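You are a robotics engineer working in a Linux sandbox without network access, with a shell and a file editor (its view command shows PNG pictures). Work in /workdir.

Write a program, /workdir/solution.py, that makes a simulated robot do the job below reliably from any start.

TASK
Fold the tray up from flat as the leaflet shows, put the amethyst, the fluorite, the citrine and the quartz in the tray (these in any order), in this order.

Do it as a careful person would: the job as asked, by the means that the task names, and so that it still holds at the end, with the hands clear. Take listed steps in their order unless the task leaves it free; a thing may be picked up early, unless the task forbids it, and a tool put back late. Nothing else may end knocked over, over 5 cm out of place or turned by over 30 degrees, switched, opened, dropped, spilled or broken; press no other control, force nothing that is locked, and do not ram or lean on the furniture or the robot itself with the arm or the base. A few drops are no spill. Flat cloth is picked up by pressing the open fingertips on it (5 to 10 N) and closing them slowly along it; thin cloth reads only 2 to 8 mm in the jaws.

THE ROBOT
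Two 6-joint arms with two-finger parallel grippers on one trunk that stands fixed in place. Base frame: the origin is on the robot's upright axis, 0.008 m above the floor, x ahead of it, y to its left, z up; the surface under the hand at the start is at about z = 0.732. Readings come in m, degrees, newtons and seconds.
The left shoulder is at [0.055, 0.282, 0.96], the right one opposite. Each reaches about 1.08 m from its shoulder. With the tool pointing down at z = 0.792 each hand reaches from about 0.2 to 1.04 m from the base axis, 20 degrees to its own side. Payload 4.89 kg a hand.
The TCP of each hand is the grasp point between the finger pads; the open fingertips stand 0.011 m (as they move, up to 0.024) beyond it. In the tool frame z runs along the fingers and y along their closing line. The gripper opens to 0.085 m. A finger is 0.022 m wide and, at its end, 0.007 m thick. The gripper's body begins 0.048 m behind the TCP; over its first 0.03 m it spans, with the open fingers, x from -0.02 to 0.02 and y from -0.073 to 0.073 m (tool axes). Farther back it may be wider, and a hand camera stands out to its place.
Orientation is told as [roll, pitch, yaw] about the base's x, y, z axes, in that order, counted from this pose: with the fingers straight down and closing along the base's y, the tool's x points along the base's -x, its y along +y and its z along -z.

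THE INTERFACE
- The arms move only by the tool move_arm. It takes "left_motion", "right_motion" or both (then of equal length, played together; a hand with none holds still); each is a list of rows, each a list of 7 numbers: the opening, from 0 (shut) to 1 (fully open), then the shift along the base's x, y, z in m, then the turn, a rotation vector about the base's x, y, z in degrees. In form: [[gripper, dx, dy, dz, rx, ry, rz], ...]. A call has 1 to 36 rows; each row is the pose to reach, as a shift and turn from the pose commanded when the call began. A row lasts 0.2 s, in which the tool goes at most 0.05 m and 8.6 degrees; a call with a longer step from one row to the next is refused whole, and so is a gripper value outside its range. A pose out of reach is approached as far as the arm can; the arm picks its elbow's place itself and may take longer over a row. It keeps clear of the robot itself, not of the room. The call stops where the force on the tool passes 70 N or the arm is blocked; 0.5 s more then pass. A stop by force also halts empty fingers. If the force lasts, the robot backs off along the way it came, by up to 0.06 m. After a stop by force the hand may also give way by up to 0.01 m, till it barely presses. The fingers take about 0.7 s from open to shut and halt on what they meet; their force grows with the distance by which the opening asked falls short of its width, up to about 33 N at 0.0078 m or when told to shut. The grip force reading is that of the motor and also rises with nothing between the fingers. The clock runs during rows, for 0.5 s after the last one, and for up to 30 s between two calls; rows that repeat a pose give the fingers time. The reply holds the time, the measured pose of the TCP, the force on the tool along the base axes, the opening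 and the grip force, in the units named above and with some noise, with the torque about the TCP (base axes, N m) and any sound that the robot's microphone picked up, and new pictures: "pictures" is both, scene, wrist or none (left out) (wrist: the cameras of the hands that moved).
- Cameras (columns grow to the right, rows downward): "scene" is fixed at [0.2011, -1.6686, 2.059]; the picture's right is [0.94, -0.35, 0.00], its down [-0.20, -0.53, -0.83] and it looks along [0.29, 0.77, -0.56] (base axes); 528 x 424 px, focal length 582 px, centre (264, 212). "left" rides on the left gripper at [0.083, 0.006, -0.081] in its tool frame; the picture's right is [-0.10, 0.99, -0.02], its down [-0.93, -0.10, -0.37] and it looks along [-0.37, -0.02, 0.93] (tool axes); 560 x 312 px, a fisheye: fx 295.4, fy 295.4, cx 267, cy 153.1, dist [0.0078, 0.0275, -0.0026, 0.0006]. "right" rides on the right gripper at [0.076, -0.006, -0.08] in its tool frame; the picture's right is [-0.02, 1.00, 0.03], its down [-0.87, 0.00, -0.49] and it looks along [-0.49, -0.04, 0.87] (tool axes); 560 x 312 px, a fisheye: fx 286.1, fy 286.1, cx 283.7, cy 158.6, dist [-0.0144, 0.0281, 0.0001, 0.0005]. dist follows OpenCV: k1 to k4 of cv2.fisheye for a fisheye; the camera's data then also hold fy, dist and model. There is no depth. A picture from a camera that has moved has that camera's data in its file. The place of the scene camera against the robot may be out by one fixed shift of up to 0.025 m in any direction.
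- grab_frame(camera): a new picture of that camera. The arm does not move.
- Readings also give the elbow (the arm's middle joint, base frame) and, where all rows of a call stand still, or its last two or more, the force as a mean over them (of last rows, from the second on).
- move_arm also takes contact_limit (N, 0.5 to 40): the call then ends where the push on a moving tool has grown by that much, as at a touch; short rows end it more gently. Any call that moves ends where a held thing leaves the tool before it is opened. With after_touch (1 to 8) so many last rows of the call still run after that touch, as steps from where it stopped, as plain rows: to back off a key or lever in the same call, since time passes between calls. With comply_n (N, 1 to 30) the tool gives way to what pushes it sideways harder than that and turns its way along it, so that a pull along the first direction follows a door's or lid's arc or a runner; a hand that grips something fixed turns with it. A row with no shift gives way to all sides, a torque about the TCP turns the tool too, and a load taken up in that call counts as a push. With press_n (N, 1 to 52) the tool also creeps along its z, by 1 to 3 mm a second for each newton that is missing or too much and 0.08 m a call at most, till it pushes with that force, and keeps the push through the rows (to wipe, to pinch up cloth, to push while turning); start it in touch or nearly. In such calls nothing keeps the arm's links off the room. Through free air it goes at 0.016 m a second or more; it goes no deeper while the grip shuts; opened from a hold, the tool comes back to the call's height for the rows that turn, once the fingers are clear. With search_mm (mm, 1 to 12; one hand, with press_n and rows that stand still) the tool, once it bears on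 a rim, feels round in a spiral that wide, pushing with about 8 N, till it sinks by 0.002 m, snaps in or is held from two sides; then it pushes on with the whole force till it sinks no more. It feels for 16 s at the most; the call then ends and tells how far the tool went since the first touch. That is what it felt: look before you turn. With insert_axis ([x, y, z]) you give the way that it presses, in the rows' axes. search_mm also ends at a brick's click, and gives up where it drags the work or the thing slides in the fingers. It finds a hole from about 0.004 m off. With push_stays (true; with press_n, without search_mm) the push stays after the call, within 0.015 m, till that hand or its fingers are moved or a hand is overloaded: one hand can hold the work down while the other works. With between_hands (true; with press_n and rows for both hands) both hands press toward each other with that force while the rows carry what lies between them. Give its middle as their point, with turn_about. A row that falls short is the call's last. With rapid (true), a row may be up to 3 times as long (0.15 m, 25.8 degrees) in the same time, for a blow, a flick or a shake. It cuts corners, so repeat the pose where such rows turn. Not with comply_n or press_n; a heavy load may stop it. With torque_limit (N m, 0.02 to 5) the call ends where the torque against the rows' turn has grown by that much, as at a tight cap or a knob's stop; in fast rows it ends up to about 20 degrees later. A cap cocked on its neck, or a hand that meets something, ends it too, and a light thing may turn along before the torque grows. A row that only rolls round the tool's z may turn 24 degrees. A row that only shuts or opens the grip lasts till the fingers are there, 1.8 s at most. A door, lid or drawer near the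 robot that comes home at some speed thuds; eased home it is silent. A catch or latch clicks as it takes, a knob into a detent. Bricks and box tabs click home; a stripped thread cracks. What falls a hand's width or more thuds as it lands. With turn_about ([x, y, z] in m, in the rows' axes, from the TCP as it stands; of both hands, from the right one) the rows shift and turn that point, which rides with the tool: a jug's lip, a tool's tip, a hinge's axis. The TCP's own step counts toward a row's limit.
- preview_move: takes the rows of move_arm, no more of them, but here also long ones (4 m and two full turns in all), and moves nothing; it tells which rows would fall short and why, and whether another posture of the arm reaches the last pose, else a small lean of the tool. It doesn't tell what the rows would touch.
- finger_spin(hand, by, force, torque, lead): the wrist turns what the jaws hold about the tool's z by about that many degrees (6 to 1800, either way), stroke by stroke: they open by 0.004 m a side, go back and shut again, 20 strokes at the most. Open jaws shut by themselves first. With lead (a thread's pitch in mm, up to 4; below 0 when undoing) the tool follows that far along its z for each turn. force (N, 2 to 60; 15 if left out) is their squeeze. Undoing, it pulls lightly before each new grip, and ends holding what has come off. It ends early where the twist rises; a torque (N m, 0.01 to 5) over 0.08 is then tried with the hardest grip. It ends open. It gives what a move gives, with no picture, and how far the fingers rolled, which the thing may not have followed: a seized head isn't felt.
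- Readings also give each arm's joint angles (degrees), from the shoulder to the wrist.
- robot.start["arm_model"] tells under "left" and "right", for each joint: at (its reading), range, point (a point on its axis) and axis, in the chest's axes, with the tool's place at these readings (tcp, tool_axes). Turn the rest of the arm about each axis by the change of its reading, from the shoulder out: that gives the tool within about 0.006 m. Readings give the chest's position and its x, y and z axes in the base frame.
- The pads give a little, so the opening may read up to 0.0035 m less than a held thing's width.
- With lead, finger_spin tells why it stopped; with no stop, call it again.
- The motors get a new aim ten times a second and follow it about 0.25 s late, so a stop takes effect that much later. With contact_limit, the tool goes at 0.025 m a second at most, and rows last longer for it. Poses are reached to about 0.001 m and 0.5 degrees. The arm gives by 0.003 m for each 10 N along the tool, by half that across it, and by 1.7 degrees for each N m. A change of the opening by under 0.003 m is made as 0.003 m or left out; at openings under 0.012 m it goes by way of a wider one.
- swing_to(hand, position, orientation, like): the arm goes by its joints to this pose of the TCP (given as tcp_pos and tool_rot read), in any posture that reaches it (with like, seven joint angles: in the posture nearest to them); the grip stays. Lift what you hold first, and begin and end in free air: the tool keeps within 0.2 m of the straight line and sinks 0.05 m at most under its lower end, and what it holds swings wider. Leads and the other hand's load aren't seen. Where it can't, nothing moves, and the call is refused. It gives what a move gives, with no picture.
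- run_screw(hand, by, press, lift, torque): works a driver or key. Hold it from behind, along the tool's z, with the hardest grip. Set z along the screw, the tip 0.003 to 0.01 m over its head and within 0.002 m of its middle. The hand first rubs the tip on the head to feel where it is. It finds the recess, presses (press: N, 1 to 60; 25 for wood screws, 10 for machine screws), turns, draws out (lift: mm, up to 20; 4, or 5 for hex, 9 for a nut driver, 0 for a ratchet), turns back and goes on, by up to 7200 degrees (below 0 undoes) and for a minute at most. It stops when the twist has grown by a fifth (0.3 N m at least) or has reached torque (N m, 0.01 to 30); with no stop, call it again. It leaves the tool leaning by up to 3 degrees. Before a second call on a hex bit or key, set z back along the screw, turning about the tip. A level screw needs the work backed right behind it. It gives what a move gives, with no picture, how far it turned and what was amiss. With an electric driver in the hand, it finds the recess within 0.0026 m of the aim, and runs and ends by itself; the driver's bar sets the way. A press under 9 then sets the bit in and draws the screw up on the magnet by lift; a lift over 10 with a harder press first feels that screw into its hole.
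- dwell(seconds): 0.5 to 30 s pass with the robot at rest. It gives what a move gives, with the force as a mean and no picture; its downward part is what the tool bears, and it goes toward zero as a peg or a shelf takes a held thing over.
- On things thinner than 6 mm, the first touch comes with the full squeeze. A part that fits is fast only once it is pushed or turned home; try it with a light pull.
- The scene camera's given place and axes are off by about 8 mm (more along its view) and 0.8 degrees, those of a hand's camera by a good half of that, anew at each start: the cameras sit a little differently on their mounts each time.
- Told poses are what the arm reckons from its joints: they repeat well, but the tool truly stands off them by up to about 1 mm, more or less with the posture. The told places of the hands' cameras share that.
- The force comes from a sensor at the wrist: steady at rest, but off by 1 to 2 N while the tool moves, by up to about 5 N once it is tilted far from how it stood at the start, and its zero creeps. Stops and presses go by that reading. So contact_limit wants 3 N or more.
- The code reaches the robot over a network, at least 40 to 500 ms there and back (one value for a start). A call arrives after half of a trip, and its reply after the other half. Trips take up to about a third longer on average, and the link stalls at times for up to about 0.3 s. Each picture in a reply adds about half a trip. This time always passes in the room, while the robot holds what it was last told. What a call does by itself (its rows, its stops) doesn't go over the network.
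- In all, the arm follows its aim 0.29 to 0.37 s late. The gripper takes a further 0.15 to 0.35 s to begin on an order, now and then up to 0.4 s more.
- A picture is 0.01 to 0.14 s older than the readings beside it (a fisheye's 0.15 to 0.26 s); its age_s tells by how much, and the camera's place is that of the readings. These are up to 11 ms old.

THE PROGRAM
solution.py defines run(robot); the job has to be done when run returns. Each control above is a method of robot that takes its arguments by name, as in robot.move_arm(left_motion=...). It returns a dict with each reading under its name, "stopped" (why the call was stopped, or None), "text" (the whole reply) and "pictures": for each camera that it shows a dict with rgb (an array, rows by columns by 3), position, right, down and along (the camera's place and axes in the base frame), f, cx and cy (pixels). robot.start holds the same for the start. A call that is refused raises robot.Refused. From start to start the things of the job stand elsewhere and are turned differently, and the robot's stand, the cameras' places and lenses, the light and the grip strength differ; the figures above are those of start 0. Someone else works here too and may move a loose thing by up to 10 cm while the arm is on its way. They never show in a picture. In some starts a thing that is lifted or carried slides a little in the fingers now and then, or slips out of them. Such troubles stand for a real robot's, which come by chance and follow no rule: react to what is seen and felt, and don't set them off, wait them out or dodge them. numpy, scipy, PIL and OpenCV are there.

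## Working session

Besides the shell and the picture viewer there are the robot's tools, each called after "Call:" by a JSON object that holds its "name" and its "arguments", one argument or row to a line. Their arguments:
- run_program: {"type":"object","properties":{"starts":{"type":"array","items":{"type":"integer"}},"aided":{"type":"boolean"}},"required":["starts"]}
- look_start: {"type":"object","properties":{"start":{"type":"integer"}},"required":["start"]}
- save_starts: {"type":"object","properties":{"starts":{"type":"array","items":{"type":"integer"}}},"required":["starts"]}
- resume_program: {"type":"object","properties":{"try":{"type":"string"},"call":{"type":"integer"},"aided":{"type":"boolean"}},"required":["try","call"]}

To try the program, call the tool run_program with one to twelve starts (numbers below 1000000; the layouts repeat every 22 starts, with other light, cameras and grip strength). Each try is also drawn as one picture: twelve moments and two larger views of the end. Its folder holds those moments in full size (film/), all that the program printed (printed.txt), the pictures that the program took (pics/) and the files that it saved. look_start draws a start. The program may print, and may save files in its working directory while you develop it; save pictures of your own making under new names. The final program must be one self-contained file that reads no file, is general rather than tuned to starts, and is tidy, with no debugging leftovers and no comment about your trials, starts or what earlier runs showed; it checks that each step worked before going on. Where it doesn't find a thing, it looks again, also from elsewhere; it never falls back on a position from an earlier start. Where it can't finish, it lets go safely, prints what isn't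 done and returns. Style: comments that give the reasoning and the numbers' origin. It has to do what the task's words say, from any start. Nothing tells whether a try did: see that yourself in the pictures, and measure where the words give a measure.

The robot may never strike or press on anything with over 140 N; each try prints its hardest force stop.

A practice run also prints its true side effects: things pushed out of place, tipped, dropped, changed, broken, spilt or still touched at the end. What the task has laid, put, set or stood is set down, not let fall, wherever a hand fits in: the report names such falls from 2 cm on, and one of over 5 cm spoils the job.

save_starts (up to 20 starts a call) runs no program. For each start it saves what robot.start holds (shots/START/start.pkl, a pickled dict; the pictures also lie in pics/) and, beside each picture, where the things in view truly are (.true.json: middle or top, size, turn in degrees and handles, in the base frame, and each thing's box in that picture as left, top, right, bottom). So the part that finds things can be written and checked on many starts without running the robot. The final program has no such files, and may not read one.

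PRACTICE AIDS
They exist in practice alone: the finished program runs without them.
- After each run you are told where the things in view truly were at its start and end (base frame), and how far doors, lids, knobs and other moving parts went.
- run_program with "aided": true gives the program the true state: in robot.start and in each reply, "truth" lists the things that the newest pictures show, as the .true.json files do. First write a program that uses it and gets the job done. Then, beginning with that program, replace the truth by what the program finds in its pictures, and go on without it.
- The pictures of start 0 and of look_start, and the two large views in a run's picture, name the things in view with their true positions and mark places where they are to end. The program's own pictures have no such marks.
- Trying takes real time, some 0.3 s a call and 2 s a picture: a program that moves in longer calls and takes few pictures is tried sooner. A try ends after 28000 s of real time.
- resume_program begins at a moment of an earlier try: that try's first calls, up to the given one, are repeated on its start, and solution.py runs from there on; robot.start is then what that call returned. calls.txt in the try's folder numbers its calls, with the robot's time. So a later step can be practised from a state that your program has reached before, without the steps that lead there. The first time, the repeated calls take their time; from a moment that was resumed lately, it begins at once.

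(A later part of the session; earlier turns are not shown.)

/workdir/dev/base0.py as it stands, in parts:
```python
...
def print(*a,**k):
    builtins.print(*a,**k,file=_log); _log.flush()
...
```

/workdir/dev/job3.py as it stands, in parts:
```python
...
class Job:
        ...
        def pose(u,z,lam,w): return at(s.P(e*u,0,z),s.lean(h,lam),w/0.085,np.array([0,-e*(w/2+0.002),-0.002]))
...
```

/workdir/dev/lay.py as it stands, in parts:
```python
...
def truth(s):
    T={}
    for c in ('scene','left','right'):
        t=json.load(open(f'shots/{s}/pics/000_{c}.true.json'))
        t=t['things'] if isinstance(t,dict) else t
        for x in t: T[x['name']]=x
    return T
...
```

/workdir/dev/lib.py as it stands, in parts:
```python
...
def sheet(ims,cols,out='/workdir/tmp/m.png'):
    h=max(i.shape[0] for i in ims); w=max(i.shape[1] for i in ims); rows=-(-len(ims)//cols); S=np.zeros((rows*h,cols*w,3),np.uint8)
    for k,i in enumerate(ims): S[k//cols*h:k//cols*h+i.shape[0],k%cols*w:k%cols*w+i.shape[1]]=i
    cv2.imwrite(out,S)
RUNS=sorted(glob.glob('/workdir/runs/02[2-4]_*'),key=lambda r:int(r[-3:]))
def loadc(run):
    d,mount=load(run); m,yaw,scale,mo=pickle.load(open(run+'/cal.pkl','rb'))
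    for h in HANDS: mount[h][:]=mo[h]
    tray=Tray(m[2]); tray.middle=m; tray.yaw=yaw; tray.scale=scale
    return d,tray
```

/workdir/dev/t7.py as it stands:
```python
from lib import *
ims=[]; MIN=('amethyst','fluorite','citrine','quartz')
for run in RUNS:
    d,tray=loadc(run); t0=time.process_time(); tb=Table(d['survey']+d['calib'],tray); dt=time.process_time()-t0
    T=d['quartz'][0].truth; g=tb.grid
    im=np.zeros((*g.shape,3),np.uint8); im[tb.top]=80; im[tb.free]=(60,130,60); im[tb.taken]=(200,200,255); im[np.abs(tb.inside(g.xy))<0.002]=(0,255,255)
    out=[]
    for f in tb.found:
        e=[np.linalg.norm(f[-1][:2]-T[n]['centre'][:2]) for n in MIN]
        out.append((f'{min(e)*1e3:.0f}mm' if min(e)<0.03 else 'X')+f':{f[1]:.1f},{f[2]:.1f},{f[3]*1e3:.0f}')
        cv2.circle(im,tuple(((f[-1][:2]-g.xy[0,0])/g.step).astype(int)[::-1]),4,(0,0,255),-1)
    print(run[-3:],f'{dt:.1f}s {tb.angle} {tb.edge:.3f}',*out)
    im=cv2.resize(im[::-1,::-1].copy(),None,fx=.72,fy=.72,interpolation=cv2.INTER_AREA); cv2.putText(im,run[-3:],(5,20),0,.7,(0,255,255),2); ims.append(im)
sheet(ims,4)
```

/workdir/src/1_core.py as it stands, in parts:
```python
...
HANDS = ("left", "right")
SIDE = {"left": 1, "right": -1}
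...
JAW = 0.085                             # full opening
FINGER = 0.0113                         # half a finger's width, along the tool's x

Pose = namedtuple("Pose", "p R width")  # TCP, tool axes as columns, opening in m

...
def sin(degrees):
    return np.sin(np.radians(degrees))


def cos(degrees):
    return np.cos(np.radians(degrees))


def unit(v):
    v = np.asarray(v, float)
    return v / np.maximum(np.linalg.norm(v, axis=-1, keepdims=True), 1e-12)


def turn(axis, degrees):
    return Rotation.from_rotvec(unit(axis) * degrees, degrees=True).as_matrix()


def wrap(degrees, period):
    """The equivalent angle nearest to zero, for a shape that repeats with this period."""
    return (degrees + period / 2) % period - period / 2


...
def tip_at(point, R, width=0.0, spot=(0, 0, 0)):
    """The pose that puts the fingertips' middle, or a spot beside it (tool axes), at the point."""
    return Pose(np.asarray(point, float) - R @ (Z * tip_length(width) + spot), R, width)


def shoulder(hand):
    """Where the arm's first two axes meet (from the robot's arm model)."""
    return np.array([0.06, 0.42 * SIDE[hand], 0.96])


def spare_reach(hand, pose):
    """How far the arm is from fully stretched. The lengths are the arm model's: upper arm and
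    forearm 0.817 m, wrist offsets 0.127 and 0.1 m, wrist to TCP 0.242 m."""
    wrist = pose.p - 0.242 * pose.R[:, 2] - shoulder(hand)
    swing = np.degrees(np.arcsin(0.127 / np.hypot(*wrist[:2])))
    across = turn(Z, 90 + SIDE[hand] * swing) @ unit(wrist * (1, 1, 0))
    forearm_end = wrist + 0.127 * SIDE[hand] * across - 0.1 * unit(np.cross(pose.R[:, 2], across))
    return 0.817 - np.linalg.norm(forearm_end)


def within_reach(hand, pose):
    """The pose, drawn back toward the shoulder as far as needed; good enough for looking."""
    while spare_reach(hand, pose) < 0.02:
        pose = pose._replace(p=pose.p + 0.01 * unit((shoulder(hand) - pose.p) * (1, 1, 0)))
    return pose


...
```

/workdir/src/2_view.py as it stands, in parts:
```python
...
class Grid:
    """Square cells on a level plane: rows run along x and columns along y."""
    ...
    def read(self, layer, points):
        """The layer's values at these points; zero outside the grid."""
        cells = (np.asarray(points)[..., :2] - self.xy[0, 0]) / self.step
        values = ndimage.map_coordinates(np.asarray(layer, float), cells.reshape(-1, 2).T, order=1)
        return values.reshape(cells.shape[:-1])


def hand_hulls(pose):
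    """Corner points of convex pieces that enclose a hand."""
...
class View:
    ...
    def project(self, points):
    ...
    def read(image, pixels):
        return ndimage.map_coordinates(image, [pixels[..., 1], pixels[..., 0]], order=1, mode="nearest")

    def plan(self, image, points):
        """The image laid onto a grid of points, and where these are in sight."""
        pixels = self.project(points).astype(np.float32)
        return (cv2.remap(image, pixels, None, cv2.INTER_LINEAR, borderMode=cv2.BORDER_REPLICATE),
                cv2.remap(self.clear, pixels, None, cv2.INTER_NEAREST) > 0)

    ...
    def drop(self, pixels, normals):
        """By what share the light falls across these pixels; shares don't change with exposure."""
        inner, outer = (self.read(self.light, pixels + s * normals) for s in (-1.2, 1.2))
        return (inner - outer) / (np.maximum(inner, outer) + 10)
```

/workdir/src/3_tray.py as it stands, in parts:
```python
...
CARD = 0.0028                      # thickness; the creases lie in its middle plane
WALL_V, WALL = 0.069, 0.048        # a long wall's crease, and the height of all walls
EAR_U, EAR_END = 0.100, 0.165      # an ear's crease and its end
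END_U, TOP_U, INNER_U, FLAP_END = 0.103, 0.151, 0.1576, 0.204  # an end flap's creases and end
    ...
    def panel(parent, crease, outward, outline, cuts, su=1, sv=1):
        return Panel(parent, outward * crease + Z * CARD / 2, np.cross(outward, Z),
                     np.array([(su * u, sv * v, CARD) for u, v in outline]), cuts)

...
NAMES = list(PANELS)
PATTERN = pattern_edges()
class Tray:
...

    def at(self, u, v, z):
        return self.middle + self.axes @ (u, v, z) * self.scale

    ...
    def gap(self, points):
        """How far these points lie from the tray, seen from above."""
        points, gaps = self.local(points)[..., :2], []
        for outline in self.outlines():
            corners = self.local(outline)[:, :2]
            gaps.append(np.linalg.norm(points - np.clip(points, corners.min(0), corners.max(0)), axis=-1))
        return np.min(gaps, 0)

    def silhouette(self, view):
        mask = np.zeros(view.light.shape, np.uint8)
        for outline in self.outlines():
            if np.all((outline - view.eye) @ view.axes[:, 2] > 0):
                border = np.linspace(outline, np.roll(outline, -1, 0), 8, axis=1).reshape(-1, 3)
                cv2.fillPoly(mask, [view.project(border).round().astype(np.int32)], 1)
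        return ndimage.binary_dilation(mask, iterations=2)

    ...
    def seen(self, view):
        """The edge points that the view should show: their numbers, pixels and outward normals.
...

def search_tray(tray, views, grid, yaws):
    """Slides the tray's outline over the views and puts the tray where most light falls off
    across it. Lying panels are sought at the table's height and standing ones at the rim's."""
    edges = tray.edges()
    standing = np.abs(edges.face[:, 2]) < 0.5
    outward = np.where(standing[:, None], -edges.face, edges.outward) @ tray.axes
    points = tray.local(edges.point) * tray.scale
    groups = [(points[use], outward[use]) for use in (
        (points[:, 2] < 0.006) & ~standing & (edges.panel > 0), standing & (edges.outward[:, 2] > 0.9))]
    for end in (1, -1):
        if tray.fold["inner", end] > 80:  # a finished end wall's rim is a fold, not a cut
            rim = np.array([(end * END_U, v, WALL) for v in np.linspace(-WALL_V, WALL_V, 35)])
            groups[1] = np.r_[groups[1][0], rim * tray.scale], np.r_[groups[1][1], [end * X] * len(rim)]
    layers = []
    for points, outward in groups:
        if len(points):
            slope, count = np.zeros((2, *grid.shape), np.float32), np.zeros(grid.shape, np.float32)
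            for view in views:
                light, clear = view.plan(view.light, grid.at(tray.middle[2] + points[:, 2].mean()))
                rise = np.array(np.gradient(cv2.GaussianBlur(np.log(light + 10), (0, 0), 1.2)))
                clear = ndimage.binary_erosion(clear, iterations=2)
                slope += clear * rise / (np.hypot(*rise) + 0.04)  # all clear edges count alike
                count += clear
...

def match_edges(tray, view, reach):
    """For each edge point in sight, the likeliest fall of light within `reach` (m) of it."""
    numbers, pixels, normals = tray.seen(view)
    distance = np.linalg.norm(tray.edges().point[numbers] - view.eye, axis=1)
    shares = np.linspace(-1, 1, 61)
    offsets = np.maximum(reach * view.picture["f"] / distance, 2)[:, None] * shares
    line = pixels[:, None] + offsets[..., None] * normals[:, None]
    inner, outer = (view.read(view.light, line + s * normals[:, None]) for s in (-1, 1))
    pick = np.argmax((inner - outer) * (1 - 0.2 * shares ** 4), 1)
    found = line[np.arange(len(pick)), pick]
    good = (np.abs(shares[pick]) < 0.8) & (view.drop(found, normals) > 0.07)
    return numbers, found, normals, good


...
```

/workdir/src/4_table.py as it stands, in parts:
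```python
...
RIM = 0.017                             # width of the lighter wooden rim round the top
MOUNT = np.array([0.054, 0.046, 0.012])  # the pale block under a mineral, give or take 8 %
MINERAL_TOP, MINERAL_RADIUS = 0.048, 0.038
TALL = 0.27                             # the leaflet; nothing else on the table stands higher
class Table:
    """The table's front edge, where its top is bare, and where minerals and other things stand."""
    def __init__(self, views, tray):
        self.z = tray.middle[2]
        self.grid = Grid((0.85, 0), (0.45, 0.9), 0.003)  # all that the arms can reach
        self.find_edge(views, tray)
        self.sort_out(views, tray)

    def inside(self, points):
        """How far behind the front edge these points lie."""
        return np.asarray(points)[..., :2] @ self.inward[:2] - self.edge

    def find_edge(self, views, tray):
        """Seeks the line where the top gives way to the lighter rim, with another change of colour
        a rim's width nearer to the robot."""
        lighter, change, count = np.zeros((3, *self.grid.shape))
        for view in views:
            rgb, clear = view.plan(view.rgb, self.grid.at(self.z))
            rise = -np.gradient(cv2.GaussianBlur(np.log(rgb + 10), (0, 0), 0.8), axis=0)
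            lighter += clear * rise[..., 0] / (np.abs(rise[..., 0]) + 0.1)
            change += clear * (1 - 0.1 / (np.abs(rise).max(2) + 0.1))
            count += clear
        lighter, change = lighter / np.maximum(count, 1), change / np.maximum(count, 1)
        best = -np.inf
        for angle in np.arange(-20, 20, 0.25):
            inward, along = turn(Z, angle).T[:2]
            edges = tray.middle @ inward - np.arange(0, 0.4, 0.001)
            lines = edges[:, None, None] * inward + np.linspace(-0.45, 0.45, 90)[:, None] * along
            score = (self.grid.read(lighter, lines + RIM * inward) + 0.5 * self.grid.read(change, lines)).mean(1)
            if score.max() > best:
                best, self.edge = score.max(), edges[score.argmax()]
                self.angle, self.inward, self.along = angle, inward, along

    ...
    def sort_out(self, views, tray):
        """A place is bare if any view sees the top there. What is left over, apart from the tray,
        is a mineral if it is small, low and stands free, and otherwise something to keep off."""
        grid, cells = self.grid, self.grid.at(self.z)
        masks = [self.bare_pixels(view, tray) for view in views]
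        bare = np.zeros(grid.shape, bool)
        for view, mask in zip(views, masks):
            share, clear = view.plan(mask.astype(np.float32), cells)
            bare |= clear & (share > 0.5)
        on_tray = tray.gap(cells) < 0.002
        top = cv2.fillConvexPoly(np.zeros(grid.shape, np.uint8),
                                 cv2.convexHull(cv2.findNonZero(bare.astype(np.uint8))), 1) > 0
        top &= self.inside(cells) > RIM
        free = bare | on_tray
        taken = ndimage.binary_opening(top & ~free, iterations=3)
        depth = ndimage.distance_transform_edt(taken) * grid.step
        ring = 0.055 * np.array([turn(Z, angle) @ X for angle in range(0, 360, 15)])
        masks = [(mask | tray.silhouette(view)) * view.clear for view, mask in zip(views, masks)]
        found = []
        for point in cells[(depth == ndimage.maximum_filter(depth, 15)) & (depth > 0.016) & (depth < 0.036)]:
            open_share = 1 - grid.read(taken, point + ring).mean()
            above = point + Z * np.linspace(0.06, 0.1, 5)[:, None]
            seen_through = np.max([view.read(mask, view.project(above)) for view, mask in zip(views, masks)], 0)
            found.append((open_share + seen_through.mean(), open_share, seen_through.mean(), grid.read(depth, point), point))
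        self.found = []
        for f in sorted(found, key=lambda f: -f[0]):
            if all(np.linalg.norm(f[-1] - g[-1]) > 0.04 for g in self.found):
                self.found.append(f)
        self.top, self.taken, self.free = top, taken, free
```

View /workdir/tmp/m.png

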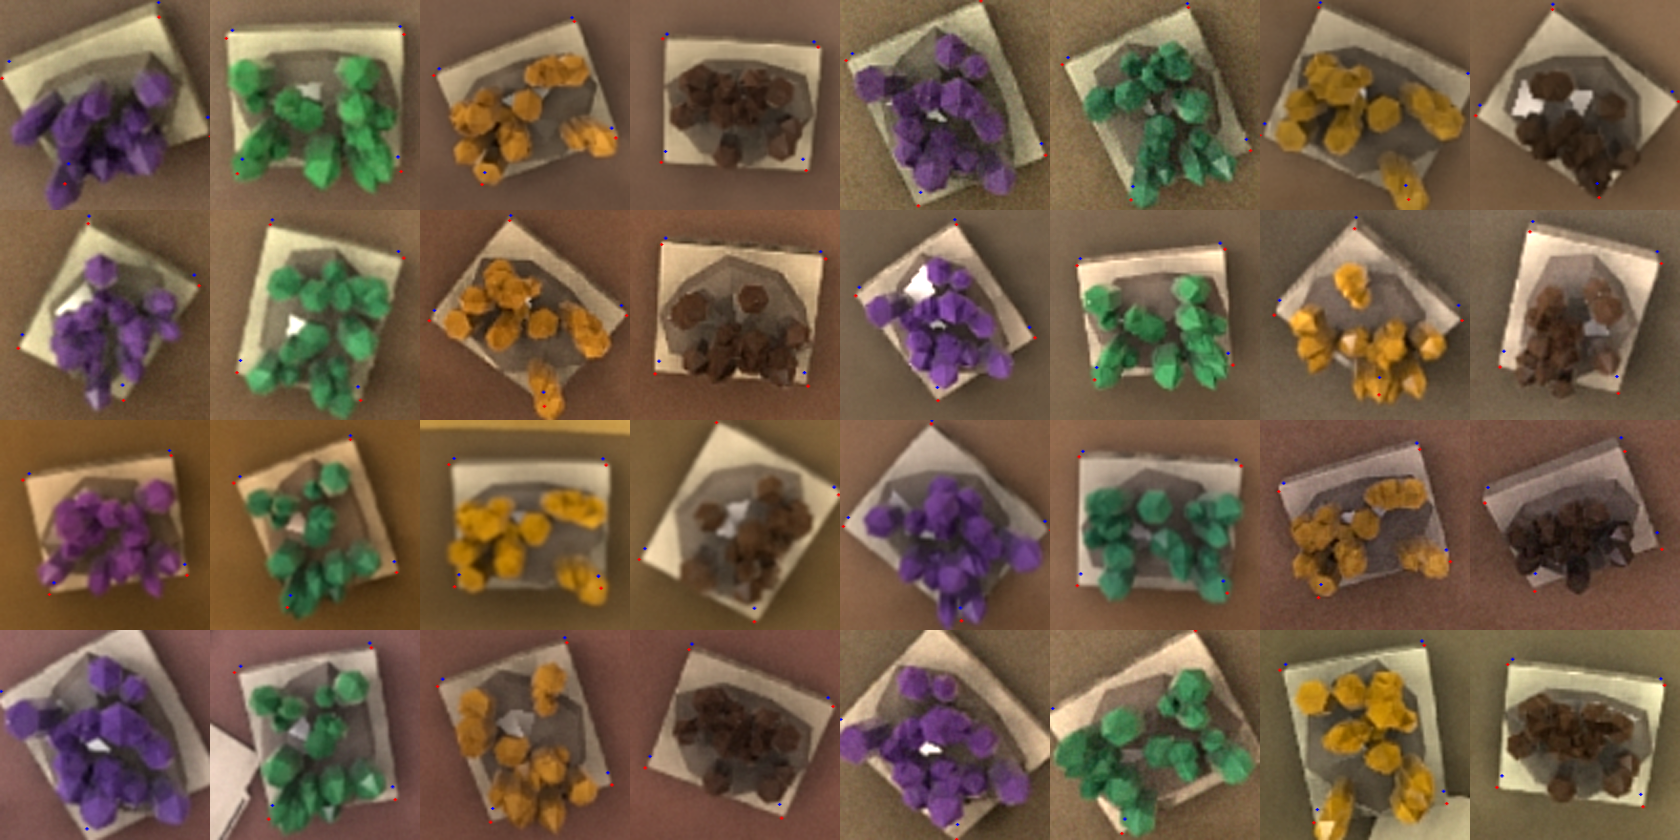

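```bash
cd /workdir/dev; cat > t9.py <<'E'
from lib import *
MIN=('amethyst','fluorite','citrine','quartz')
def slopes(views,grid,z,soft):
    slope, count = np.zeros((2, *grid.shape), np.float32), np.zeros(grid.shape, np.float32)
    for view in views:
        light, clear = view.plan(view.light, grid.at(z))
        rise = np.array(np.gradient(cv2.GaussianBlur(np.log(light + 10), (0, 0), 1.2)))
        clear = ndimage.binary_erosion(clear, iterations=2)
        slope += clear * rise / (np.hypot(*rise) + soft)
        count += clear
    return slope/np.maximum(count,1)
def fit_block(views,near,h,step,soft,c0):
    grid=Grid(near,0.065,step); slope=slopes(views,grid,near[2]+h,soft); reach=int(0.042/step); best=(-9,)
    t=np.linspace(-.48,.48,25); side=np.array([(s*.5,k,0) for s in (1,-1) for k in t]); pts=np.r_[side,side[:,[1,0,2]]]; out=np.trunc(pts*2)
    allb={}
    for yaw in range(0,180,3):
        R=turn(Z,yaw)
        for size in np.arange(0.92,1.09,0.04):
            cells=tuple(np.round(((pts*MOUNT*size)@R.T)[:,:2].T/step).astype(int)+reach); score=0
            for axis in (0,1):
                k=np.zeros((2*reach+1,)*2,np.float32); np.add.at(k,cells,-(out@R.T)[:,axis]/len(pts)); score=score+cv2.filter2D(slope[axis],-1,k,borderType=cv2.BORDER_CONSTANT)
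            val=(score.max()-c0)*size+c0; allb[yaw]=max(allb.get(yaw,-9),val)
            if val>best[0]: best=(val,yaw,size,grid.xy[np.unravel_index(score.argmax(),grid.shape)])
    return best+(max(v for y,v in allb.items() if abs(wrap(y-best[1],180))>30),)
D=[loadc(r) for r in RUNS]
for h,step,soft,c0 in ((0.012,0.001,0.04,0),(0.009,0.001,0.04,0),(0.009,0.001,0.04,0.5),(0.009,0.001,0.02,0.5)):
    E=[]; t0=time.process_time()
    for d,tray in D:
        for n in MIN:
            v=d[n][0]; T=v.truth[n]; c=np.r_[T['centre'][:2],tray.middle[2]]
            sc,yaw,size,xy,sec=fit_block([v],c+(0.01,-0.005,0),h,step,soft,c0)
            E.append((*(xy-c[:2])*1e3,wrap(yaw-T['yaw'],180),(size*MOUNT[0]-T['size'][0])*1e3,sc,sc-sec))
    E=np.array(E); print(h,step,soft,c0,(time.process_time()-t0)/88,'\n med',np.median(E,0),'\n min',E.min(0),'\n max',E.max(0),'\n bad',[(110+i//4,i%4) for i in np.flatnonzero(np.abs(E[:,2])>10)])
E
python3 t9.py
```

```text
0.012 0.001 0.04 0 0.7307525456136363 
 med [0.    0.    0.    1.16  0.643 0.207] 
 min [ -6.     -1.    -86.     -5.16    0.382   0.011] 
 max [1.    6.    4.    3.32  0.798 0.335] 
 bad [(np.int64(114), np.int64(0))]
0.009 0.001 0.04 0 0.7404130908295453 
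 med [1.    0.    0.    2.    0.652 0.202] 
 min [ -4.     -3.    -86.     -3.      0.384   0.008] 
 max [2.    6.    4.    3.32  0.819 0.375] 
 bad [(np.int64(114), np.int64(0))]
0.009 0.001 0.04 0.5 0.7406389152954543 
 med [1.    0.    0.    1.32  0.635 0.147] 
 min [ -6.     -6.    -90.     -7.32    0.39    0.003] 
 max [ 2.     8.    87.     3.32   0.779  0.376] 
 bad [(np.int64(112), np.int64(1)), (np.int64(114), np.int64(0)), (np.int64(115), np.int64(1)), (np.int64(118), np.int64(2)), (np.int64(120), np.int64(3)), (np.int64(131), np.int64(2))]
0.009 0.001 0.02 0.5 0.7289510968522728 
 med [1.    0.    0.    2.    0.716 0.169] 
 min [ -6.     -6.    -90.     -7.32    0.445   0.002] 
 max [ 2.     7.    87.     3.32   0.865  0.398] 
 bad [(np.int64(114), np.int64(0)), (np.int64(115), np.int64(1)), (np.int64(118), np.int64(2)), (np.int64(131), np.int64(2))]
```

```bash
cd /workdir/dev
cat > t10.py <<'E'
from lib import *
MIN=('amethyst','fluorite','citrine','quartz'); C={n:[] for n in MIN}
for r in RUNS:
    d,tray=loadc(r)
    for n in MIN:
        v=d[n][0]; T=v.truth[n]; c=np.r_[T['centre'][:2],tray.middle[2]]
        core=v.plan(v.rgb,Grid(c,0.014,0.001).at(c[2]+0.028))[0].reshape(-1,3)
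        pts=Grid((0,0),MOUNT[:2]*0.45,0.001).at(0.012)@turn(Z,T['yaw']).T+c
        blk=v.plan(v.rgb,pts)[0].reshape(-1,3); pale=np.median(blk[blk[:,2]>=np.percentile(blk[:,2],80)],0)
        q=np.log(core+5).mean(0)-np.log(pale+5); C[n].append([q[0]-q[1],q[2]-q[1],q.mean(),*q])
for n in MIN: print(n,np.min(C[n],0),np.mean(C[n],0),np.max(C[n],0))
E
python3 t10.py; grep -n "" ../runs/014_start3/log.txt | cut -c1-170 | head -90
```

```text
amethyst [-0.026 -0.012 -1.077 -1.06  -1.357 -0.815] [ 0.217  0.449 -0.713 -0.718 -0.935 -0.485] [ 0.379  0.654 -0.437 -0.443 -0.424 -0.389]
fluorite [-0.422 -0.238 -1.02  -1.194 -0.815 -1.053] [-0.338 -0.123 -0.734 -0.918 -0.58  -0.703] [-0.256 -0.026 -0.622 -0.818 -0.489 -0.538]
citrine [ 0.105 -0.873 -0.789 -0.429 -0.614 -1.432] [ 0.15  -0.429 -0.562 -0.319 -0.469 -0.898] [ 0.223 -0.223 -0.304 -0.076 -0.199 -0.523]
quartz [ 0.111 -0.136 -1.274 -1.126 -1.281 -1.416] [ 0.146 -0.06  -1.062 -0.944 -1.09  -1.15 ] [ 0.181 -0.005 -0.947 -0.839 -0.974 -1.03 ]
1:drag #3 L4,1,11 R-0,-0,-0 | tray=(640, 36, -91, 0)
2:hold (45,-0,4;0.0) #6 L-9,-1,39 R-0,0,-0 | tray=(639, 36, -91, 0)
3:touch (10,-134,-0;0.0) #8 L-8,-1,39 R0,1,1 | 
4:edge (9,-126,2;0.0) #9 L-11,-0,40 R20,-2,0 | bw=2 tray=(637, 36, -92, 0)
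5:arc20 (8,-123,18;0.0) #10 L-11,-0,40 R19,-1,0 | bw=22
6:arc40 (9,-111,35;0.0) #11 L-10,-0,40 R15,-3,7 | bw=47
7:arc55 (9,-99,44;0.0) #12 L-10,-0,40 R12,-3,12 | bw=65
8:released (10,-127,40;0.0) #13 L-10,-0,40 R-0,0,-0 | bw=30
9:push90 (-40,-83,36;0.0) #15 L-8,-1,39 R4,0,-1 | bw=88
10:push154 (-40,-53,25;0.0) #16 L-8,-1,39 R8,-2,10 | bw=140 lbe=-11 rbe=-11
11:back (-40,-109,23;0.0) #18 L-7,-1,39 R-1,-1,1 | bw=86 lbe=-9 rbe=-9 tray=(637, 36, -93, 0)
12:push35 (2,105,10;0.0) #21 L-6,-1,39 R-1,-1,-7 | fw=33
13:push90 (2,80,31;0.0) #22 L-5,-2,38 R-6,0,-2 | fw=86 tray=(638, 36, -92, 0)
14:push154 (2,50,21;0.0) #23 L-5,-1,40 R-10,-3,12 | fw=141 lfe=-12 rfe=-12
15:back (2,98,22;0.0) #25 L-4,-1,40 R0,-2,1 | fw=85 lfe=-8 rfe=-8 tray=(639, 36, -92, 0)
16:LOOK #29 L-4,-1,40 R-0,-2,1 | bw=86 fw=85 lbe=-9 lfe=-8 liw=0 low=0 lwt=0 rbe=-9 rfe=-8 row=0 tray=(639, 36, -92, 0)
17:ear50 (-135,48,13;0.0) #31 L-3,-1,40 R-2,-2,1 | rfe=50
18:ear110 (-98,29,13;0.0) #32 L-3,-1,40 R-2,-2,2 | rfe=108
19:ear170 (-66,49,13;0.0) #33 L-3,-1,40 R-0,-2,2 | fw=81 rfe=164
20:back (-127,39,13;0.0) #34 L-3,-1,40 R-1,-1,1 | rfe=85
21:ear50 (-135,-49,14;0.0) #37 L-3,-1,40 R-0,-2,2 | rbe=48
22:ear110 (-98,-30,14;0.0) #38 L-3,-1,40 R-1,-2,1 | rbe=110
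23:ear170 (-66,-49,13;0.0) #39 L-2,-1,40 R-2,-2,1 | bw=81 rbe=168
24:back (-126,-40,14;0.0) #40 L-3,-1,40 R-1,-1,1 | rbe=86
25:LOOK #44 L-2,-1,40 R-1,-1,1 | bw=81 fw=81 lbe=-9 lfe=-8 low=0 lwt=0 rbe=86 rfe=85 row=0 rwt=0 tray=(639, 36, -92, 0)
26:flap34 (-175,60,28;0.0) #46 L-2,-1,40 R-0,-3,0 | riw=4 row=28 rwt=5
27:flap84 (-120,60,69;0.0) #47 L-2,-2,39 R-2,-4,1 | rfe=87 row=80
28:back #48 L-2,-1,39 R-0,-2,2 | rfe=85 riw=1 rwt=1 tray=(640, 36, -92, 0)
29:hold (-10,0,3;0.0) #53 L1,-1,0 R-7,-3,25 | row=37 tray=(638, 36, -92, 0)
30:ear50 (134,49,13;0.0) #55 L0,-0,1 R-7,-3,25 | fw=85 lfe=50 tray=(639, 36, -92, 0)
31:ear110 (97,30,13;0.0) #56 L1,-0,1 R-7,-3,25 | lfe=110
32:ear170 (65,50,13;0.0) #57 L1,-1,-0 R-6,-3,25 | fw=81 lfe=168
33:back (127,40,14;0.0) #58 L1,-1,0 R-6,-3,25 | lfe=87
34:ear50 (135,-49,13;0.0) #61 L1,-0,-0 R-6,-3,25 | bw=84 lbe=50 tray=(639, 37, -92, 0)
35:ear110 (97,-30,13;0.0) #62 L0,0,0 R-6,-3,25 | lbe=109
36:ear170 (65,-49,13;0.0) #63 L-0,-0,0 R-6,-3,25 | bw=82 lbe=166
37:back (126,-40,14;0.0) #64 L0,-2,0 R-6,-3,25 | lbe=86
38:nudge (70,-81,35;0.0) #67 L6,-3,0 R-6,-3,25 | bw=92 rbe=88
39:back #68 L1,-2,-0 R-5,-3,25 | bw=86 rbe=86
40:nudge (71,79,35;0.0) #70 L-4,-2,1 R-4,-2,24 | fw=92 rfe=88 tray=(639, 37, -93, 0)
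41:back #71 L1,-1,1 R-4,-2,24 | fw=86 rfe=85
42:flap34 (175,60,29;0.0) #73 L4,-1,3 R-4,-2,24 | liw=4 low=29 lwt=6 tray=(640, 37, -93, 0)
43:flap84 (121,60,69;0.0) #74 L2,-1,4 R-4,-2,24 | low=80
44:back #75 L3,-3,5 R-4,-2,24 | liw=1 lwt=1
45:LOOK #79 L3,-3,4 R-4,-2,24 | bw=86 fw=85 lbe=86 lfe=87 liw=1 low=37 rbe=86 rfe=85 row=37 rwt=1 tray=(640, 37, -93, 0)
46:up (107,-0,86;0.0) #81 L0,-1,1 R-3,-2,24 | lbe=89 lfe=89 liw=4 low=88 lwt=5
47:over45 (81,-0,79;0.0) #82 L1,2,2 R-4,-2,24 | lbe=92 lfe=92 liw=13 low=91 lwt=29
48:over65 (72,0,71;0.0) #83 L0,2,2 R-3,-2,24 | lwt=46
49:over75 (69,0,66;0.0) #84 L2,0,3 R-3,-2,24 | lwt=55
50:ease (75,0,66;0.0) #86 L-1,-2,2 R-3,-2,24 | lbe=90 lfe=90 liw=9 low=89 lwt=57
51:open (99,0,59;50.8) #87 L0,-2,3 R-3,-2,24 | 
52:over90 (91,0,48;46.4) #89 L1,1,3 R-3,-2,24 | low=91 lwt=71
53:over110 (88,-0,35;44.0) #90 L2,-0,3 R-3,-2,24 | lwt=91
54:over130 (89,-0,31;35.6) #92 L-1,-1,5 R-3,-1,24 | liw=21 lwt=99
55:over150 (92,-0,24;27.2) #93 L1,-3,3 R-3,-1,23 | liw=45
56:over160 (94,0,20;21.6) #95 L0,-2,4 R-3,-2,24 | liw=58
57:over170 (95,0,19;20.8) #96 L-1,-5,7 R-2,-1,24 | liw=61 low=89
58:over180 (95,-0,19;20.4) #97 L-2,-13,9 R-4,-1,26 | liw=63 lwt=96
59:pinch (95,-0,19;20.4) #99 L-2,-12,10 R-4,-1,26 | 
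60:open (95,0,20;30.4) #100 L-0,-1,1 R-4,-1,26 | liw=55 lwt=94
61:away #101 L1,0,0 R-4,-2,26 | lbe=86 lfe=87 liw=36 low=52 lwt=57
62:LOOK #104 L1,0,0 R-4,-2,26 | bw=86 fw=86 lbe=86 lfe=87 liw=36 low=52 lwt=57 rbe=86 rfe=85 row=37 tray=(640, 37, -93, 0)
63:hold (9,-0,3;0.0) #110 L-6,1,25 R-1,-0,1 | low=49 tray=(639, 36, -93, 0)
64:up (-106,0,87;0.0) #112 L-6,1,25 R-1,-4,2 | rbe=89 rfe=89 riw=4 row=88 rwt=5 tray=(640, 36, -93, 0)
65:over45 (-81,0,80;0.0) #113 L-6,1,25 R0,-4,3 | rbe=91 rfe=91 riw=13 row=91 rwt=29
66:over65 (-72,0,71;0.0) #114 L-6,0,25 R-1,-4,3 | rwt=46
67:over75 (-69,0,65;0.0) #115 L-6,1,25 R-0,-3,3 | rwt=56
68:ease (-75,0,67;0.0) #117 L-5,1,25 R-0,-1,3 | riw=8 row=89
69:open (-99,0,59;50.8) #118 L-5,1,25 R-1,-1,4 | 
70:over90 (-92,1,48;46.0) #120 L-5,0,24 R-1,-3,4 | rwt=72
71:over110 (-87,-0,36;43.6) #121 L-5,0,25 R-0,-1,4 | riw=10 rwt=91
72:over130 (-89,0,31;36.4) #123 L-4,-1,24 R-0,1,5 | riw=21 rwt=99
73:over150 (-93,0,24;26.8) #124 L-4,-1,24 R1,2,4 | riw=45
74:over160 (-94,0,20;22.4) #126 L-4,-1,24 R-0,2,3 | riw=56
75:over170 (-95,0,20;20.8) #127 L-3,-1,24 R-2,6,6 | riw=61
76:over180 (-95,0,20;20.0) #128 L-3,-1,24 R-2,12,10 | riw=63 rwt=96
77:pinch (-95,0,20;20.0) #130 L-3,-1,24 R-2,11,11 | 
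78:open (-95,1,21;30.0) #131 L-3,-1,24 R0,1,2 | rbe=89 rfe=89 riw=57 rwt=93
79:away #132 L-3,-1,24 R-0,0,-0 | rbe=86 rfe=85 riw=36 row=52 rwt=57
80:LOOK #137 L0,-2,1 R0,-0,-1 | bw=86 fw=86 liw=35 low=49 lwt=56 rbe=86 rfe=85 riw=36 row=52 rwt=57 tray=(640, 36, -93, 0)
```

```bash
cd /workdir && python3 - <<'E'
s=open('src/2_view.py').read()
s+='''

def light_slopes(views, grid, z):
    """Which way the light grows on a level plane, as a mean over the views."""
    slope, count = np.zeros((2, *grid.shape), np.float32), np.zeros(grid.shape, np.float32)
    for view in views:
        light, clear = view.plan(view.light, grid.at(z))
        rise = np.array(np.gradient(cv2.GaussianBlur(np.log(light + 10), (0, 0), 1.2)))
        clear = ndimage.binary_erosion(clear, iterations=2)
        slope += clear * rise / (np.hypot(*rise) + 0.04)  # all clear edges count alike
        count += clear
    return slope / np.maximum(count, 1)


def outline_scores(slope, grid, points, outward, yaw):
    """For an outline turned by `yaw` and laid at each cell, how much light falls off across it."""
    R = turn(Z, yaw)
    cells = np.round((points @ R.T)[:, :2].T / grid.step).astype(int)
    reach, scores = np.abs(cells).max(), 0
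    for axis in (0, 1):
        kernel = np.zeros((2 * reach + 1,) * 2, np.float32)
        np.add.at(kernel, tuple(cells + reach), -(outward @ R.T)[:, axis])
        scores = scores + cv2.filter2D(slope[axis], -1, kernel, borderType=cv2.BORDER_CONSTANT)
    return scores
'''
open('src/2_view.py','w').write(s)
s=open('src/3_tray.py').read()
a=s.index("    layers = []\n    for points, outward in groups:"); b=s.index("        if score.max() > best:")
s=s[:a]+'''    layers = [(light_slopes(views, grid, tray.middle[2] + points[:, 2].mean()), points, outward)
              for points, outward in groups if len(points)]
    best = -np.inf
    for yaw in range(0, 180, 3):
        score = sum(outline_scores(slope, grid, points, outward, yaw) for slope, points, outward in layers)
'''+s[b:]
s=s.replace("def search_tray(tray, views, grid, yaws):","def search_tray(tray, views, grid):")
s=s.replace('''def match_edges(''','''def search_crease(tray, views, name, angles):
    """Sets a crease to the angle at which the cut edges of its panel show best."""
    def evidence(angle):
        tray.fold[name] = angle
        total = 0
        for view in views:
            numbers, pixels, normals = tray.seen(view)
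            own = np.isin(PATTERN.panel[numbers], panels)
            drops = np.max([view.drop(pixels[own] + s * normals[own], normals[own]) for s in (-1.5, 0, 1.5)], 0)
            total += np.sum(np.minimum(drops, 0.2) - 0.06)
        return total

    panels = [NAMES.index(name)] + [NAMES.index(("inner", name[1]))] * (name[0] == "outer")
    tray.fold[name] = max(angles, key=evidence)


def match_edges(''')
open('src/3_tray.py','w').write(s)

s=open('src/4_table.py').read()
a=s.index("        on_tray = tray.gap(cells)")
s=s[:a]+'''        top = cv2.fillConvexPoly(np.zeros(grid.shape, np.uint8),
                                 cv2.convexHull(cv2.findNonZero(bare.astype(np.uint8))), 1) > 0
        top &= self.inside(cells) > RIM
        taken = ndimage.binary_opening(top & ~bare & (tray.gap(cells) > 0.002), iterations=3)
        depth = ndimage.distance_transform_edt(taken) * grid.step
        ring = 0.055 * np.array([turn(Z, angle) @ X for angle in range(0, 360, 15)])
        masks = [(mask | tray.silhouette(view)) * view.clear for view, mask in zip(views, masks)]
        self.minerals, others = [], taken.copy()
        # The largest circle inside a block is 21 to 25 mm in radius; blur and shade add or take 10.
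        for point in cells[(depth == ndimage.maximum_filter(depth, 15)) & (depth > 0.015) & (depth < 0.036)]:
            above = point + Z * np.linspace(0.06, 0.1, 5)[:, None]
            air = np.max([view.read(mask, view.project(above)) for view, mask in zip(views, masks)], 0)
            if air.mean() > 0.55 and grid.read(taken, point + ring).mean() < 0.4 and grid.read(others, point):
                self.minerals.append(point)
                others &= np.linalg.norm(cells - point, axis=2) > 0.055
        self.room = ndimage.distance_transform_edt(~ndimage.binary_opening(others, iterations=3)) * grid.step
        self.margin = ndimage.distance_transform_edt(top) * grid.step


Block = namedtuple("Block", "foot yaw size")  # middle of its underside, and its long side's direction


def find_block(views, near):
    """The block under a mineral within 35 mm of a point on the table, or None. Its top is lighter
    than its sides and the table; crystals hide up to half of its outline."""
    grid = Grid(near, 0.075, 0.001)
    slope = light_slopes(views, grid, near[2] + BLOCK[2])
    ends = np.array([(s / 2, t, 0) for s in (1, -1) for t in np.linspace(-0.48, 0.48, 25)])
    square = np.r_[ends, ends[:, [1, 0, 2]]]
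    allowed = np.linalg.norm(grid.xy - near[:2], axis=2) < 0.035
    best, block = 0.28 * len(square), None
    for yaw in range(0, 180, 3):
        for size in np.linspace(0.92, 1.08, 5):
            score = allowed * outline_scores(slope, grid, square * BLOCK * size, np.trunc(2 * square), yaw)
            if score.max() > best:
                best, cell = score.max(), np.unravel_index(score.argmax(), grid.shape)
                block = Block(np.r_[grid.xy[cell], near[2]], yaw, size)
    return block


def name_mineral(view, block, names):
    """Which of these minerals stands on the block, by its colour against the block's own."""
    def colours(half, z):
        points = block.foot + Grid((0, 0), half, 0.001).at(z) @ turn(Z, block.yaw).T
        return np.log(view.plan(view.rgb, points)[0].reshape(-1, 3) + 5)

    top = colours(0.45 * BLOCK[:2], BLOCK[2])
    tint = colours(0.014, 0.028).mean(0) - np.median(top[top[:, 2] >= np.percentile(top[:, 2], 80)], 0)
    look = np.array([tint[0] - tint[1], tint[2] - tint[1], tint.mean()])
    return min(names, key=lambda name: np.linalg.norm(look - MINERALS[name]))
'''
s=s.replace('''MOUNT = np.array([0.054, 0.046, 0.012])  # the pale block under a mineral, give or take 8 %
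''','''BLOCK = np.array([0.054, 0.046, 0.012])  # the pale block under a mineral, give or take 8 %
# Log colour of each mineral against its block: red less green, blue less green, and lightness.
MINERALS = {"amethyst": (0.2, 0.35, -0.7), "fluorite": (-0.35, -0.1, -0.7),
            "citrine": (0.15, -0.45, -0.55), "quartz": (0.15, -0.05, -1.05)}
''')
s=s.replace("        self.grid = Grid((0.85, 0), (0.45, 0.9), 0.003)  # all that the arms can reach\n","        self.grid = Grid(*WORKSPACE, 0.003)\n")
open('src/4_table.py','w').write(s)

s=open('src/1_core.py').read()
s=s.replace('''Pose = namedtuple''','''WORKSPACE = (0.85, 0.0), (0.45, 0.9)    # middle and half size of all that the arms can reach

Pose = namedtuple''',1).replace("along the tool's x\n\nWORKSPACE","along the tool's x\nWORKSPACE")
a=s.index("def spare_reach"); b=s.index("def within_reach")
s=s[:a]+'''def wrist_joints(hand, pose):
    """The wrist's three joints, from the hand to the forearm. The arm model has the first
    0.242 m behind the TCP, and 0.1 and 0.127 m between them."""
    last = pose.p - 0.242 * pose.R[:, 2]
    ahead = (last - shoulder(hand)) * (1, 1, 0)
    swing = np.degrees(np.arcsin(0.127 / np.linalg.norm(ahead)))
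    across = turn(Z, 90 + SIDE[hand] * swing) @ unit(ahead)
    middle = last - 0.1 * unit(np.cross(pose.R[:, 2], across))
    return np.array([last, middle, middle + 0.127 * SIDE[hand] * across])


def spare_reach(hand, pose):
    """How far the upper arm and forearm, 0.817 m together, are from fully stretched."""
    return 0.817 - np.linalg.norm(wrist_joints(hand, pose)[-1] - shoulder(hand))


'''+s[b:]
open('src/1_core.py','w').write(s)
E
cat > src/5_strokes.py <<'E'


# ---------------------------------------------------------------- the strokes that fold

# A crease keeps a little over half of the angle that it was bent to, and some ten degrees more if
# it is held there a while. So what has to stand square by itself is bent to 155 or 170 degrees.
# Each hand works on the end of the tray that lies on its own side.

def leaning(tray, hand, outward=0, forward=0):
    """Tool axes with the jaws closing along the tray and the camera on the robot's side. The wrist
    leans by these angles toward the hand's own end of the tray and toward the robot."""
    z = -unit(Z + tray.U * SIDE[hand] * sin(outward) / cos(outward) + tray.V * sin(forward) / cos(forward))
    x = unit(tray.V - z * (tray.V @ z))
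    return np.column_stack([x, np.cross(z, x), z])


def finger(tray, hand, u, v, z, R, spot=(0, 0, 0)):
    """The shut fingers at a place on the tray; u counts toward the hand's own end."""
    return tip_at(tray.at(SIDE[hand] * u, v, z), R, 0.0, spot)


def raised(pose, height):
    return pose._replace(p=pose.p + Z * height)


def behind(angle, radius, offset):
    """A point behind a panel folded to this angle: how far out from its crease, and how far up."""
    return radius * cos(angle) + offset * sin(angle), radius * sin(angle) - offset * cos(angle)


def watching(tray, hand):
    """From here the camera sees the whole tray past the other hand."""
    return finger(tray, hand, 0.13, 0.03, 0.15, leaning(tray, hand, 20))


def behind_back_wall(tray, hand):
    """The fingers' narrow side on the table, 6 mm from the flat back wall's edge."""
    return finger(tray, hand, -0.01, -(WALL_V + WALL + 0.006), 0, leaning(tray, hand), FINGER * X)


def back_wall_pose(tray, hand, angle):
    """Up to square the fingers' side bears on the wall's edge, then their corner on its face."""
    out, up = behind(angle, WALL if angle <= 90 else 0.036, CARD / 2)
    up = np.interp(angle, (25, 60, 90), (0.005, 0.027, 0.037)) if angle <= 90 else up + 0.0022
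    return finger(tray, hand, 0.04, -(WALL_V + out), up, leaning(tray, hand, 15), FINGER * X)


def front_wall_pose(tray, hand, angle, radius=0.036):
    """The hand lies low to get under the overhanging wall, and rises with it."""
    out, up = behind(angle, radius, CARD / 2)
    R = leaning(tray, hand, 10, np.interp(angle, (40, 130), (60, 25)))
    return finger(tray, hand, 0, WALL_V + out, CARD / 2 + up, R, -FINGER * X)


def ear_pose(tray, hand, side, angle):
    """The fingers bear on the ear first with their narrow side, later with their back."""
    out, inward = behind(angle, 0.038, CARD / 2 + 0.006 * abs(sin(angle)) + FINGER * abs(cos(angle)))
    return finger(tray, hand, EAR_U + out, side * (WALL_V - inward), 0.013, leaning(tray, hand, 22))


def flap_pose(tray, hand, angle, v=0.055):
    """The fingertips' corner under the front edge of an end flap, where it overhangs the table."""
    out, up = behind(angle, 0.08, 0.007)
    R = turn(Z, -20 * SIDE[hand]) @ leaning(tray, hand, 0, 62)
    return finger(tray, hand, END_U + out, v, up, R, -FINGER * X)


def on_inner_wall(outer, tipped, offset=0.004):
    """(u, z) of a fingertip 33 mm along the inner wall, when the outer wall stands at `outer`
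    degrees and the inner one is tipped inward from upright. The wall's top takes half the bend."""
    top = min(90, (tipped + outer - 90) / 2)
    out, up = behind(90 + tipped, 0.033, offset)
    return (END_U + WALL * cos(outer) - (INNER_U - TOP_U) * sin(top) + out,
            CARD / 2 + WALL * sin(outer) + (INNER_U - TOP_U) * cos(top) + up)


def inner_tip(tray, hand, u, z, lean, width=0.0):
    """The tip of the finger that is nearer the tray's middle, rounded to 2 mm, at (u, z)."""
    return tip_at(tray.at(SIDE[hand] * u, 0, z), leaning(tray, hand, lean), width,
                  (0, -SIDE[hand] * (width / 2 + 0.002), -0.002))


def under_flap(tray, hand):
    return inner_tip(tray, hand, FLAP_END + 0.006, 0.025, 45)


def astride(tray, hand, tipped):
    """One finger rolls the inner wall down while the other keeps the outer wall from falling back."""
    u, z = on_inner_wall(np.interp(tipped, (75, 110), (84, 89)), tipped)
    lean = np.interp(tipped, (75, 90, 110, 150), (17, 22, 22, 0))  # keeps the load on the pad's side
    outside = END_U + np.interp(tipped, (75, 100, 120), (0.014, 0.007, 0.003))
    return inner_tip(tray, hand, u, z, lean, (outside - u + 0.002 * sin(lean)) / cos(lean) - 0.002)


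# ---------------------------------------------------------------- where to work

# The blank is folded with its middle this far behind the table's edge: far enough to lie firm, and
# near enough for the front wall and 30 mm of the end flaps to overhang, so a finger gets under them.
FOLD_INSIDE = 0.036
FILL_INSIDE = 0.12   # the finished tray stands 5 cm clear of the edge


def body(hand, pose):
    """Points on the outside of a hand and under its wrist, whose joints are 0.11 m across."""
    wrist = wrist_joints(hand, pose)[:, None] + 0.055 * np.array([X, -X, Y, -Y, -Z])
    return np.concatenate([*hand_hulls(pose), *wrist])


def box_gap(points, half):
    return np.linalg.norm(np.maximum(np.abs(points[..., :2]) - half, 0), axis=-1)


def route_gap(route, points):
    """How near the flat blank comes to these points while it slides along a route of trays."""
    gaps = []
    for a, b in zip(route, route[1:]):
        for t in np.linspace(0, 1, 9):
            local = a.moved(a.middle + t * (b.middle - a.middle), a.yaw + t * (b.yaw - a.yaw)).local(points)
            gaps += [box_gap(local, (FLAP_END, WALL_V)), box_gap(local, (EAR_END, WALL_V + WALL))]
    return np.min(gaps, 0)


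def work_gap(route, points):
    """Like route_gap, and also to the hands, which lie low beyond the ends and pass behind."""
    local = route[-1].local(points)
    return np.min([route_gap(route, points), box_gap(local, (0.33, 0.045)), box_gap(local, (0.22, 0.155))], 0)


def plan_route(tray, table):
    """Chooses a place along the table's edge, the way there and the hand for the long walls: all
    within reach and clear of other things, with few minerals to set aside."""
    others = table.grid.at(table.z)[(table.room > 0) & (table.room <= table.grid.step)]
    least_gap = min(0.025, route_gap([tray, tray], others).min(initial=1))
    minerals = np.reshape(table.minerals, (-1, 3))
    options = []
    for y in np.arange(-0.24, 0.25, 0.02):
        site = tray.moved(table.place(FOLD_INSIDE, y), 90 + table.angle)
        worker = max(HANDS, key=lambda hand: spare_reach(hand, behind_back_wall(site, hand)))
        poses = [(worker, raised(behind_back_wall(site, worker), 0.07))]
        for hand in HANDS:
            poses += [(hand, pose) for pose in (
                under_flap(site, hand), flap_pose(site, hand, 0), ear_pose(site, hand, -1, -10),
                finger(site, hand, 0, 0, 0.09, leaning(site, hand, 20)))]
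        reach = min(spare_reach(*pose) for pose in poses)
        points = np.concatenate([body(*pose) for pose in poses])
        room = table.grid.read(table.room - 1, points[points[:, 2] < table.z + TALL]).min() + 1
        for first_y in (tray.middle[1], y):
            for first_yaw in (tray.yaw, site.yaw):
                # At 75 mm inside, both sliding fingers are on the table however the blank is turned.
                route = [tray.moved(tray.middle, tray.yaw), tray.moved(table.place(0.075, first_y), first_yaw), site]
                shortfalls = (0.02 - reach, (0.06 - room) / 4, least_gap - route_gap(route, others).min(initial=1))
                in_the_way = np.sum(work_gap(route, minerals) < MINERAL_RADIUS + 0.012)
                cost = 500 * np.maximum(shortfalls, 0).sum() + in_the_way + 30 * y ** 2 + abs(y - tray.middle[1])
                options.append((cost, route, worker))
    return min(options, key=lambda option: option[0])[1:]
E
python3 - <<'E'
s=open('/workdir/src/3_tray.py').read()
s=s.replace('''    def at(self, u, v, z):''','''    def moved(self, middle, yaw):
        other = copy.copy(self)
        other.middle, other.yaw = np.array(middle), yaw
        return other

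    def at(self, u, v, z):''')
open('/workdir/src/3_tray.py','w').write(s)
s=open('/workdir/src/1_core.py').read()
s="import copy\n"+s
open('/workdir/src/1_core.py','w').write(s)
s=open('/workdir/src/4_table.py').read()
s=s.replace('''    def find_edge(''','''    def place(self, inside, y):
        """The point on the top at this y that lies so far behind the front edge."""
        return np.array([(self.edge + inside - y * self.inward[1]) / self.inward[0], y, self.z])

    def find_edge(''')
open('/workdir/src/4_table.py','w').write(s)
E
cd dev; cat > t11.py <<'E'
from lib import *
ims=[]
for run in RUNS:
    d,tray=loadc(run); tb=Table(d['survey']+d['calib'],tray); t0=time.process_time(); route,worker=plan_route(tray,tb); dt=time.process_time()-t0
    g=tb.grid; P=g.at(tb.z); im=np.zeros((*g.shape,3),np.uint8); im[tb.margin>0]=(60,110,60); im[work_gap(route,P)==0]=(110,110,60); im[route_gap(route,P)==0]=(150,110,110); im[tb.room==0]=(200,200,255)
    for t,c in zip(route,((255,255,255),(0,160,255),(0,255,255))):
        m=t.gap(P)<0.002; im[m&~ndimage.binary_erosion(m)]=c
    n=0
    for m in tb.minerals:
        bad=work_gap(route,m)<MINERAL_RADIUS+0.012; n+=bad
        cv2.circle(im,tuple(((m[:2]-g.xy[0,0])/g.step).astype(int)[::-1]),11,(0,0,255) if bad else (0,255,0),-1)
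    print(run[-3:],f'{dt:.1f}s',route[-1].middle,worker,len(tb.minerals),n,f'{spare_reach(worker,behind_back_wall(route[-1],worker)):.3f}')
    im=cv2.resize(im[::-1,::-1].copy(),None,fx=.72,fy=.72,interpolation=cv2.INTER_AREA); cv2.putText(im,run[-3:],(5,20),0,.7,(0,255,255),2); ims.append(im)
sheet(ims,4)
E
python3 t11.py
```

```text
110 0.2s [0.623 0.02  0.732] left 4 1 0.117
111 0.2s [0.645 0.02  0.736] left 4 2 0.105
112 0.2s [ 0.707 -0.     0.742] right 4 1 0.038
113 0.2s [0.638 0.04  0.746] left 4 0 0.113
114 0.2s [ 0.638 -0.02   0.745] right 4 0 0.102
115 0.2s [0.665 0.18  0.742] left 4 1 0.147
116 0.2s [0.62  0.2   0.747] left 4 2 0.191
117 0.2s [0.59  0.12  0.746] left 4 1 0.199
118 0.2s [0.718 0.06  0.745] left 4 0 0.051
119 0.3s [ 0.654 -0.04   0.75 ] right 4 0 0.104
120 0.2s [0.677 0.02  0.749] left 4 1 0.068
121 0.2s [ 0.644 -0.02   0.735] right 4 2 0.104
122 0.3s [ 0.644 -0.12   0.747] right 4 2 0.146
123 0.3s [ 0.596 -0.06   0.746] right 4 1 0.165
124 0.2s [ 0.617 -0.02   0.736] right 4 1 0.126
125 0.3s [ 0.612 -0.02   0.749] right 4 0 0.133
126 0.3s [ 0.641 -0.04   0.735] right 4 1 0.114
127 0.2s [ 0.592 -0.     0.738] right 4 0 0.141
128 0.2s [0.654 0.02  0.734] left 4 1 0.096
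129 0.2s [0.629 0.02  0.734] left 4 1 0.114
130 0.2s [ 0.605 -0.02   0.736] right 4 1 0.131
131 0.2s [ 0.651 -0.     0.748] right 4 1 0.087
```

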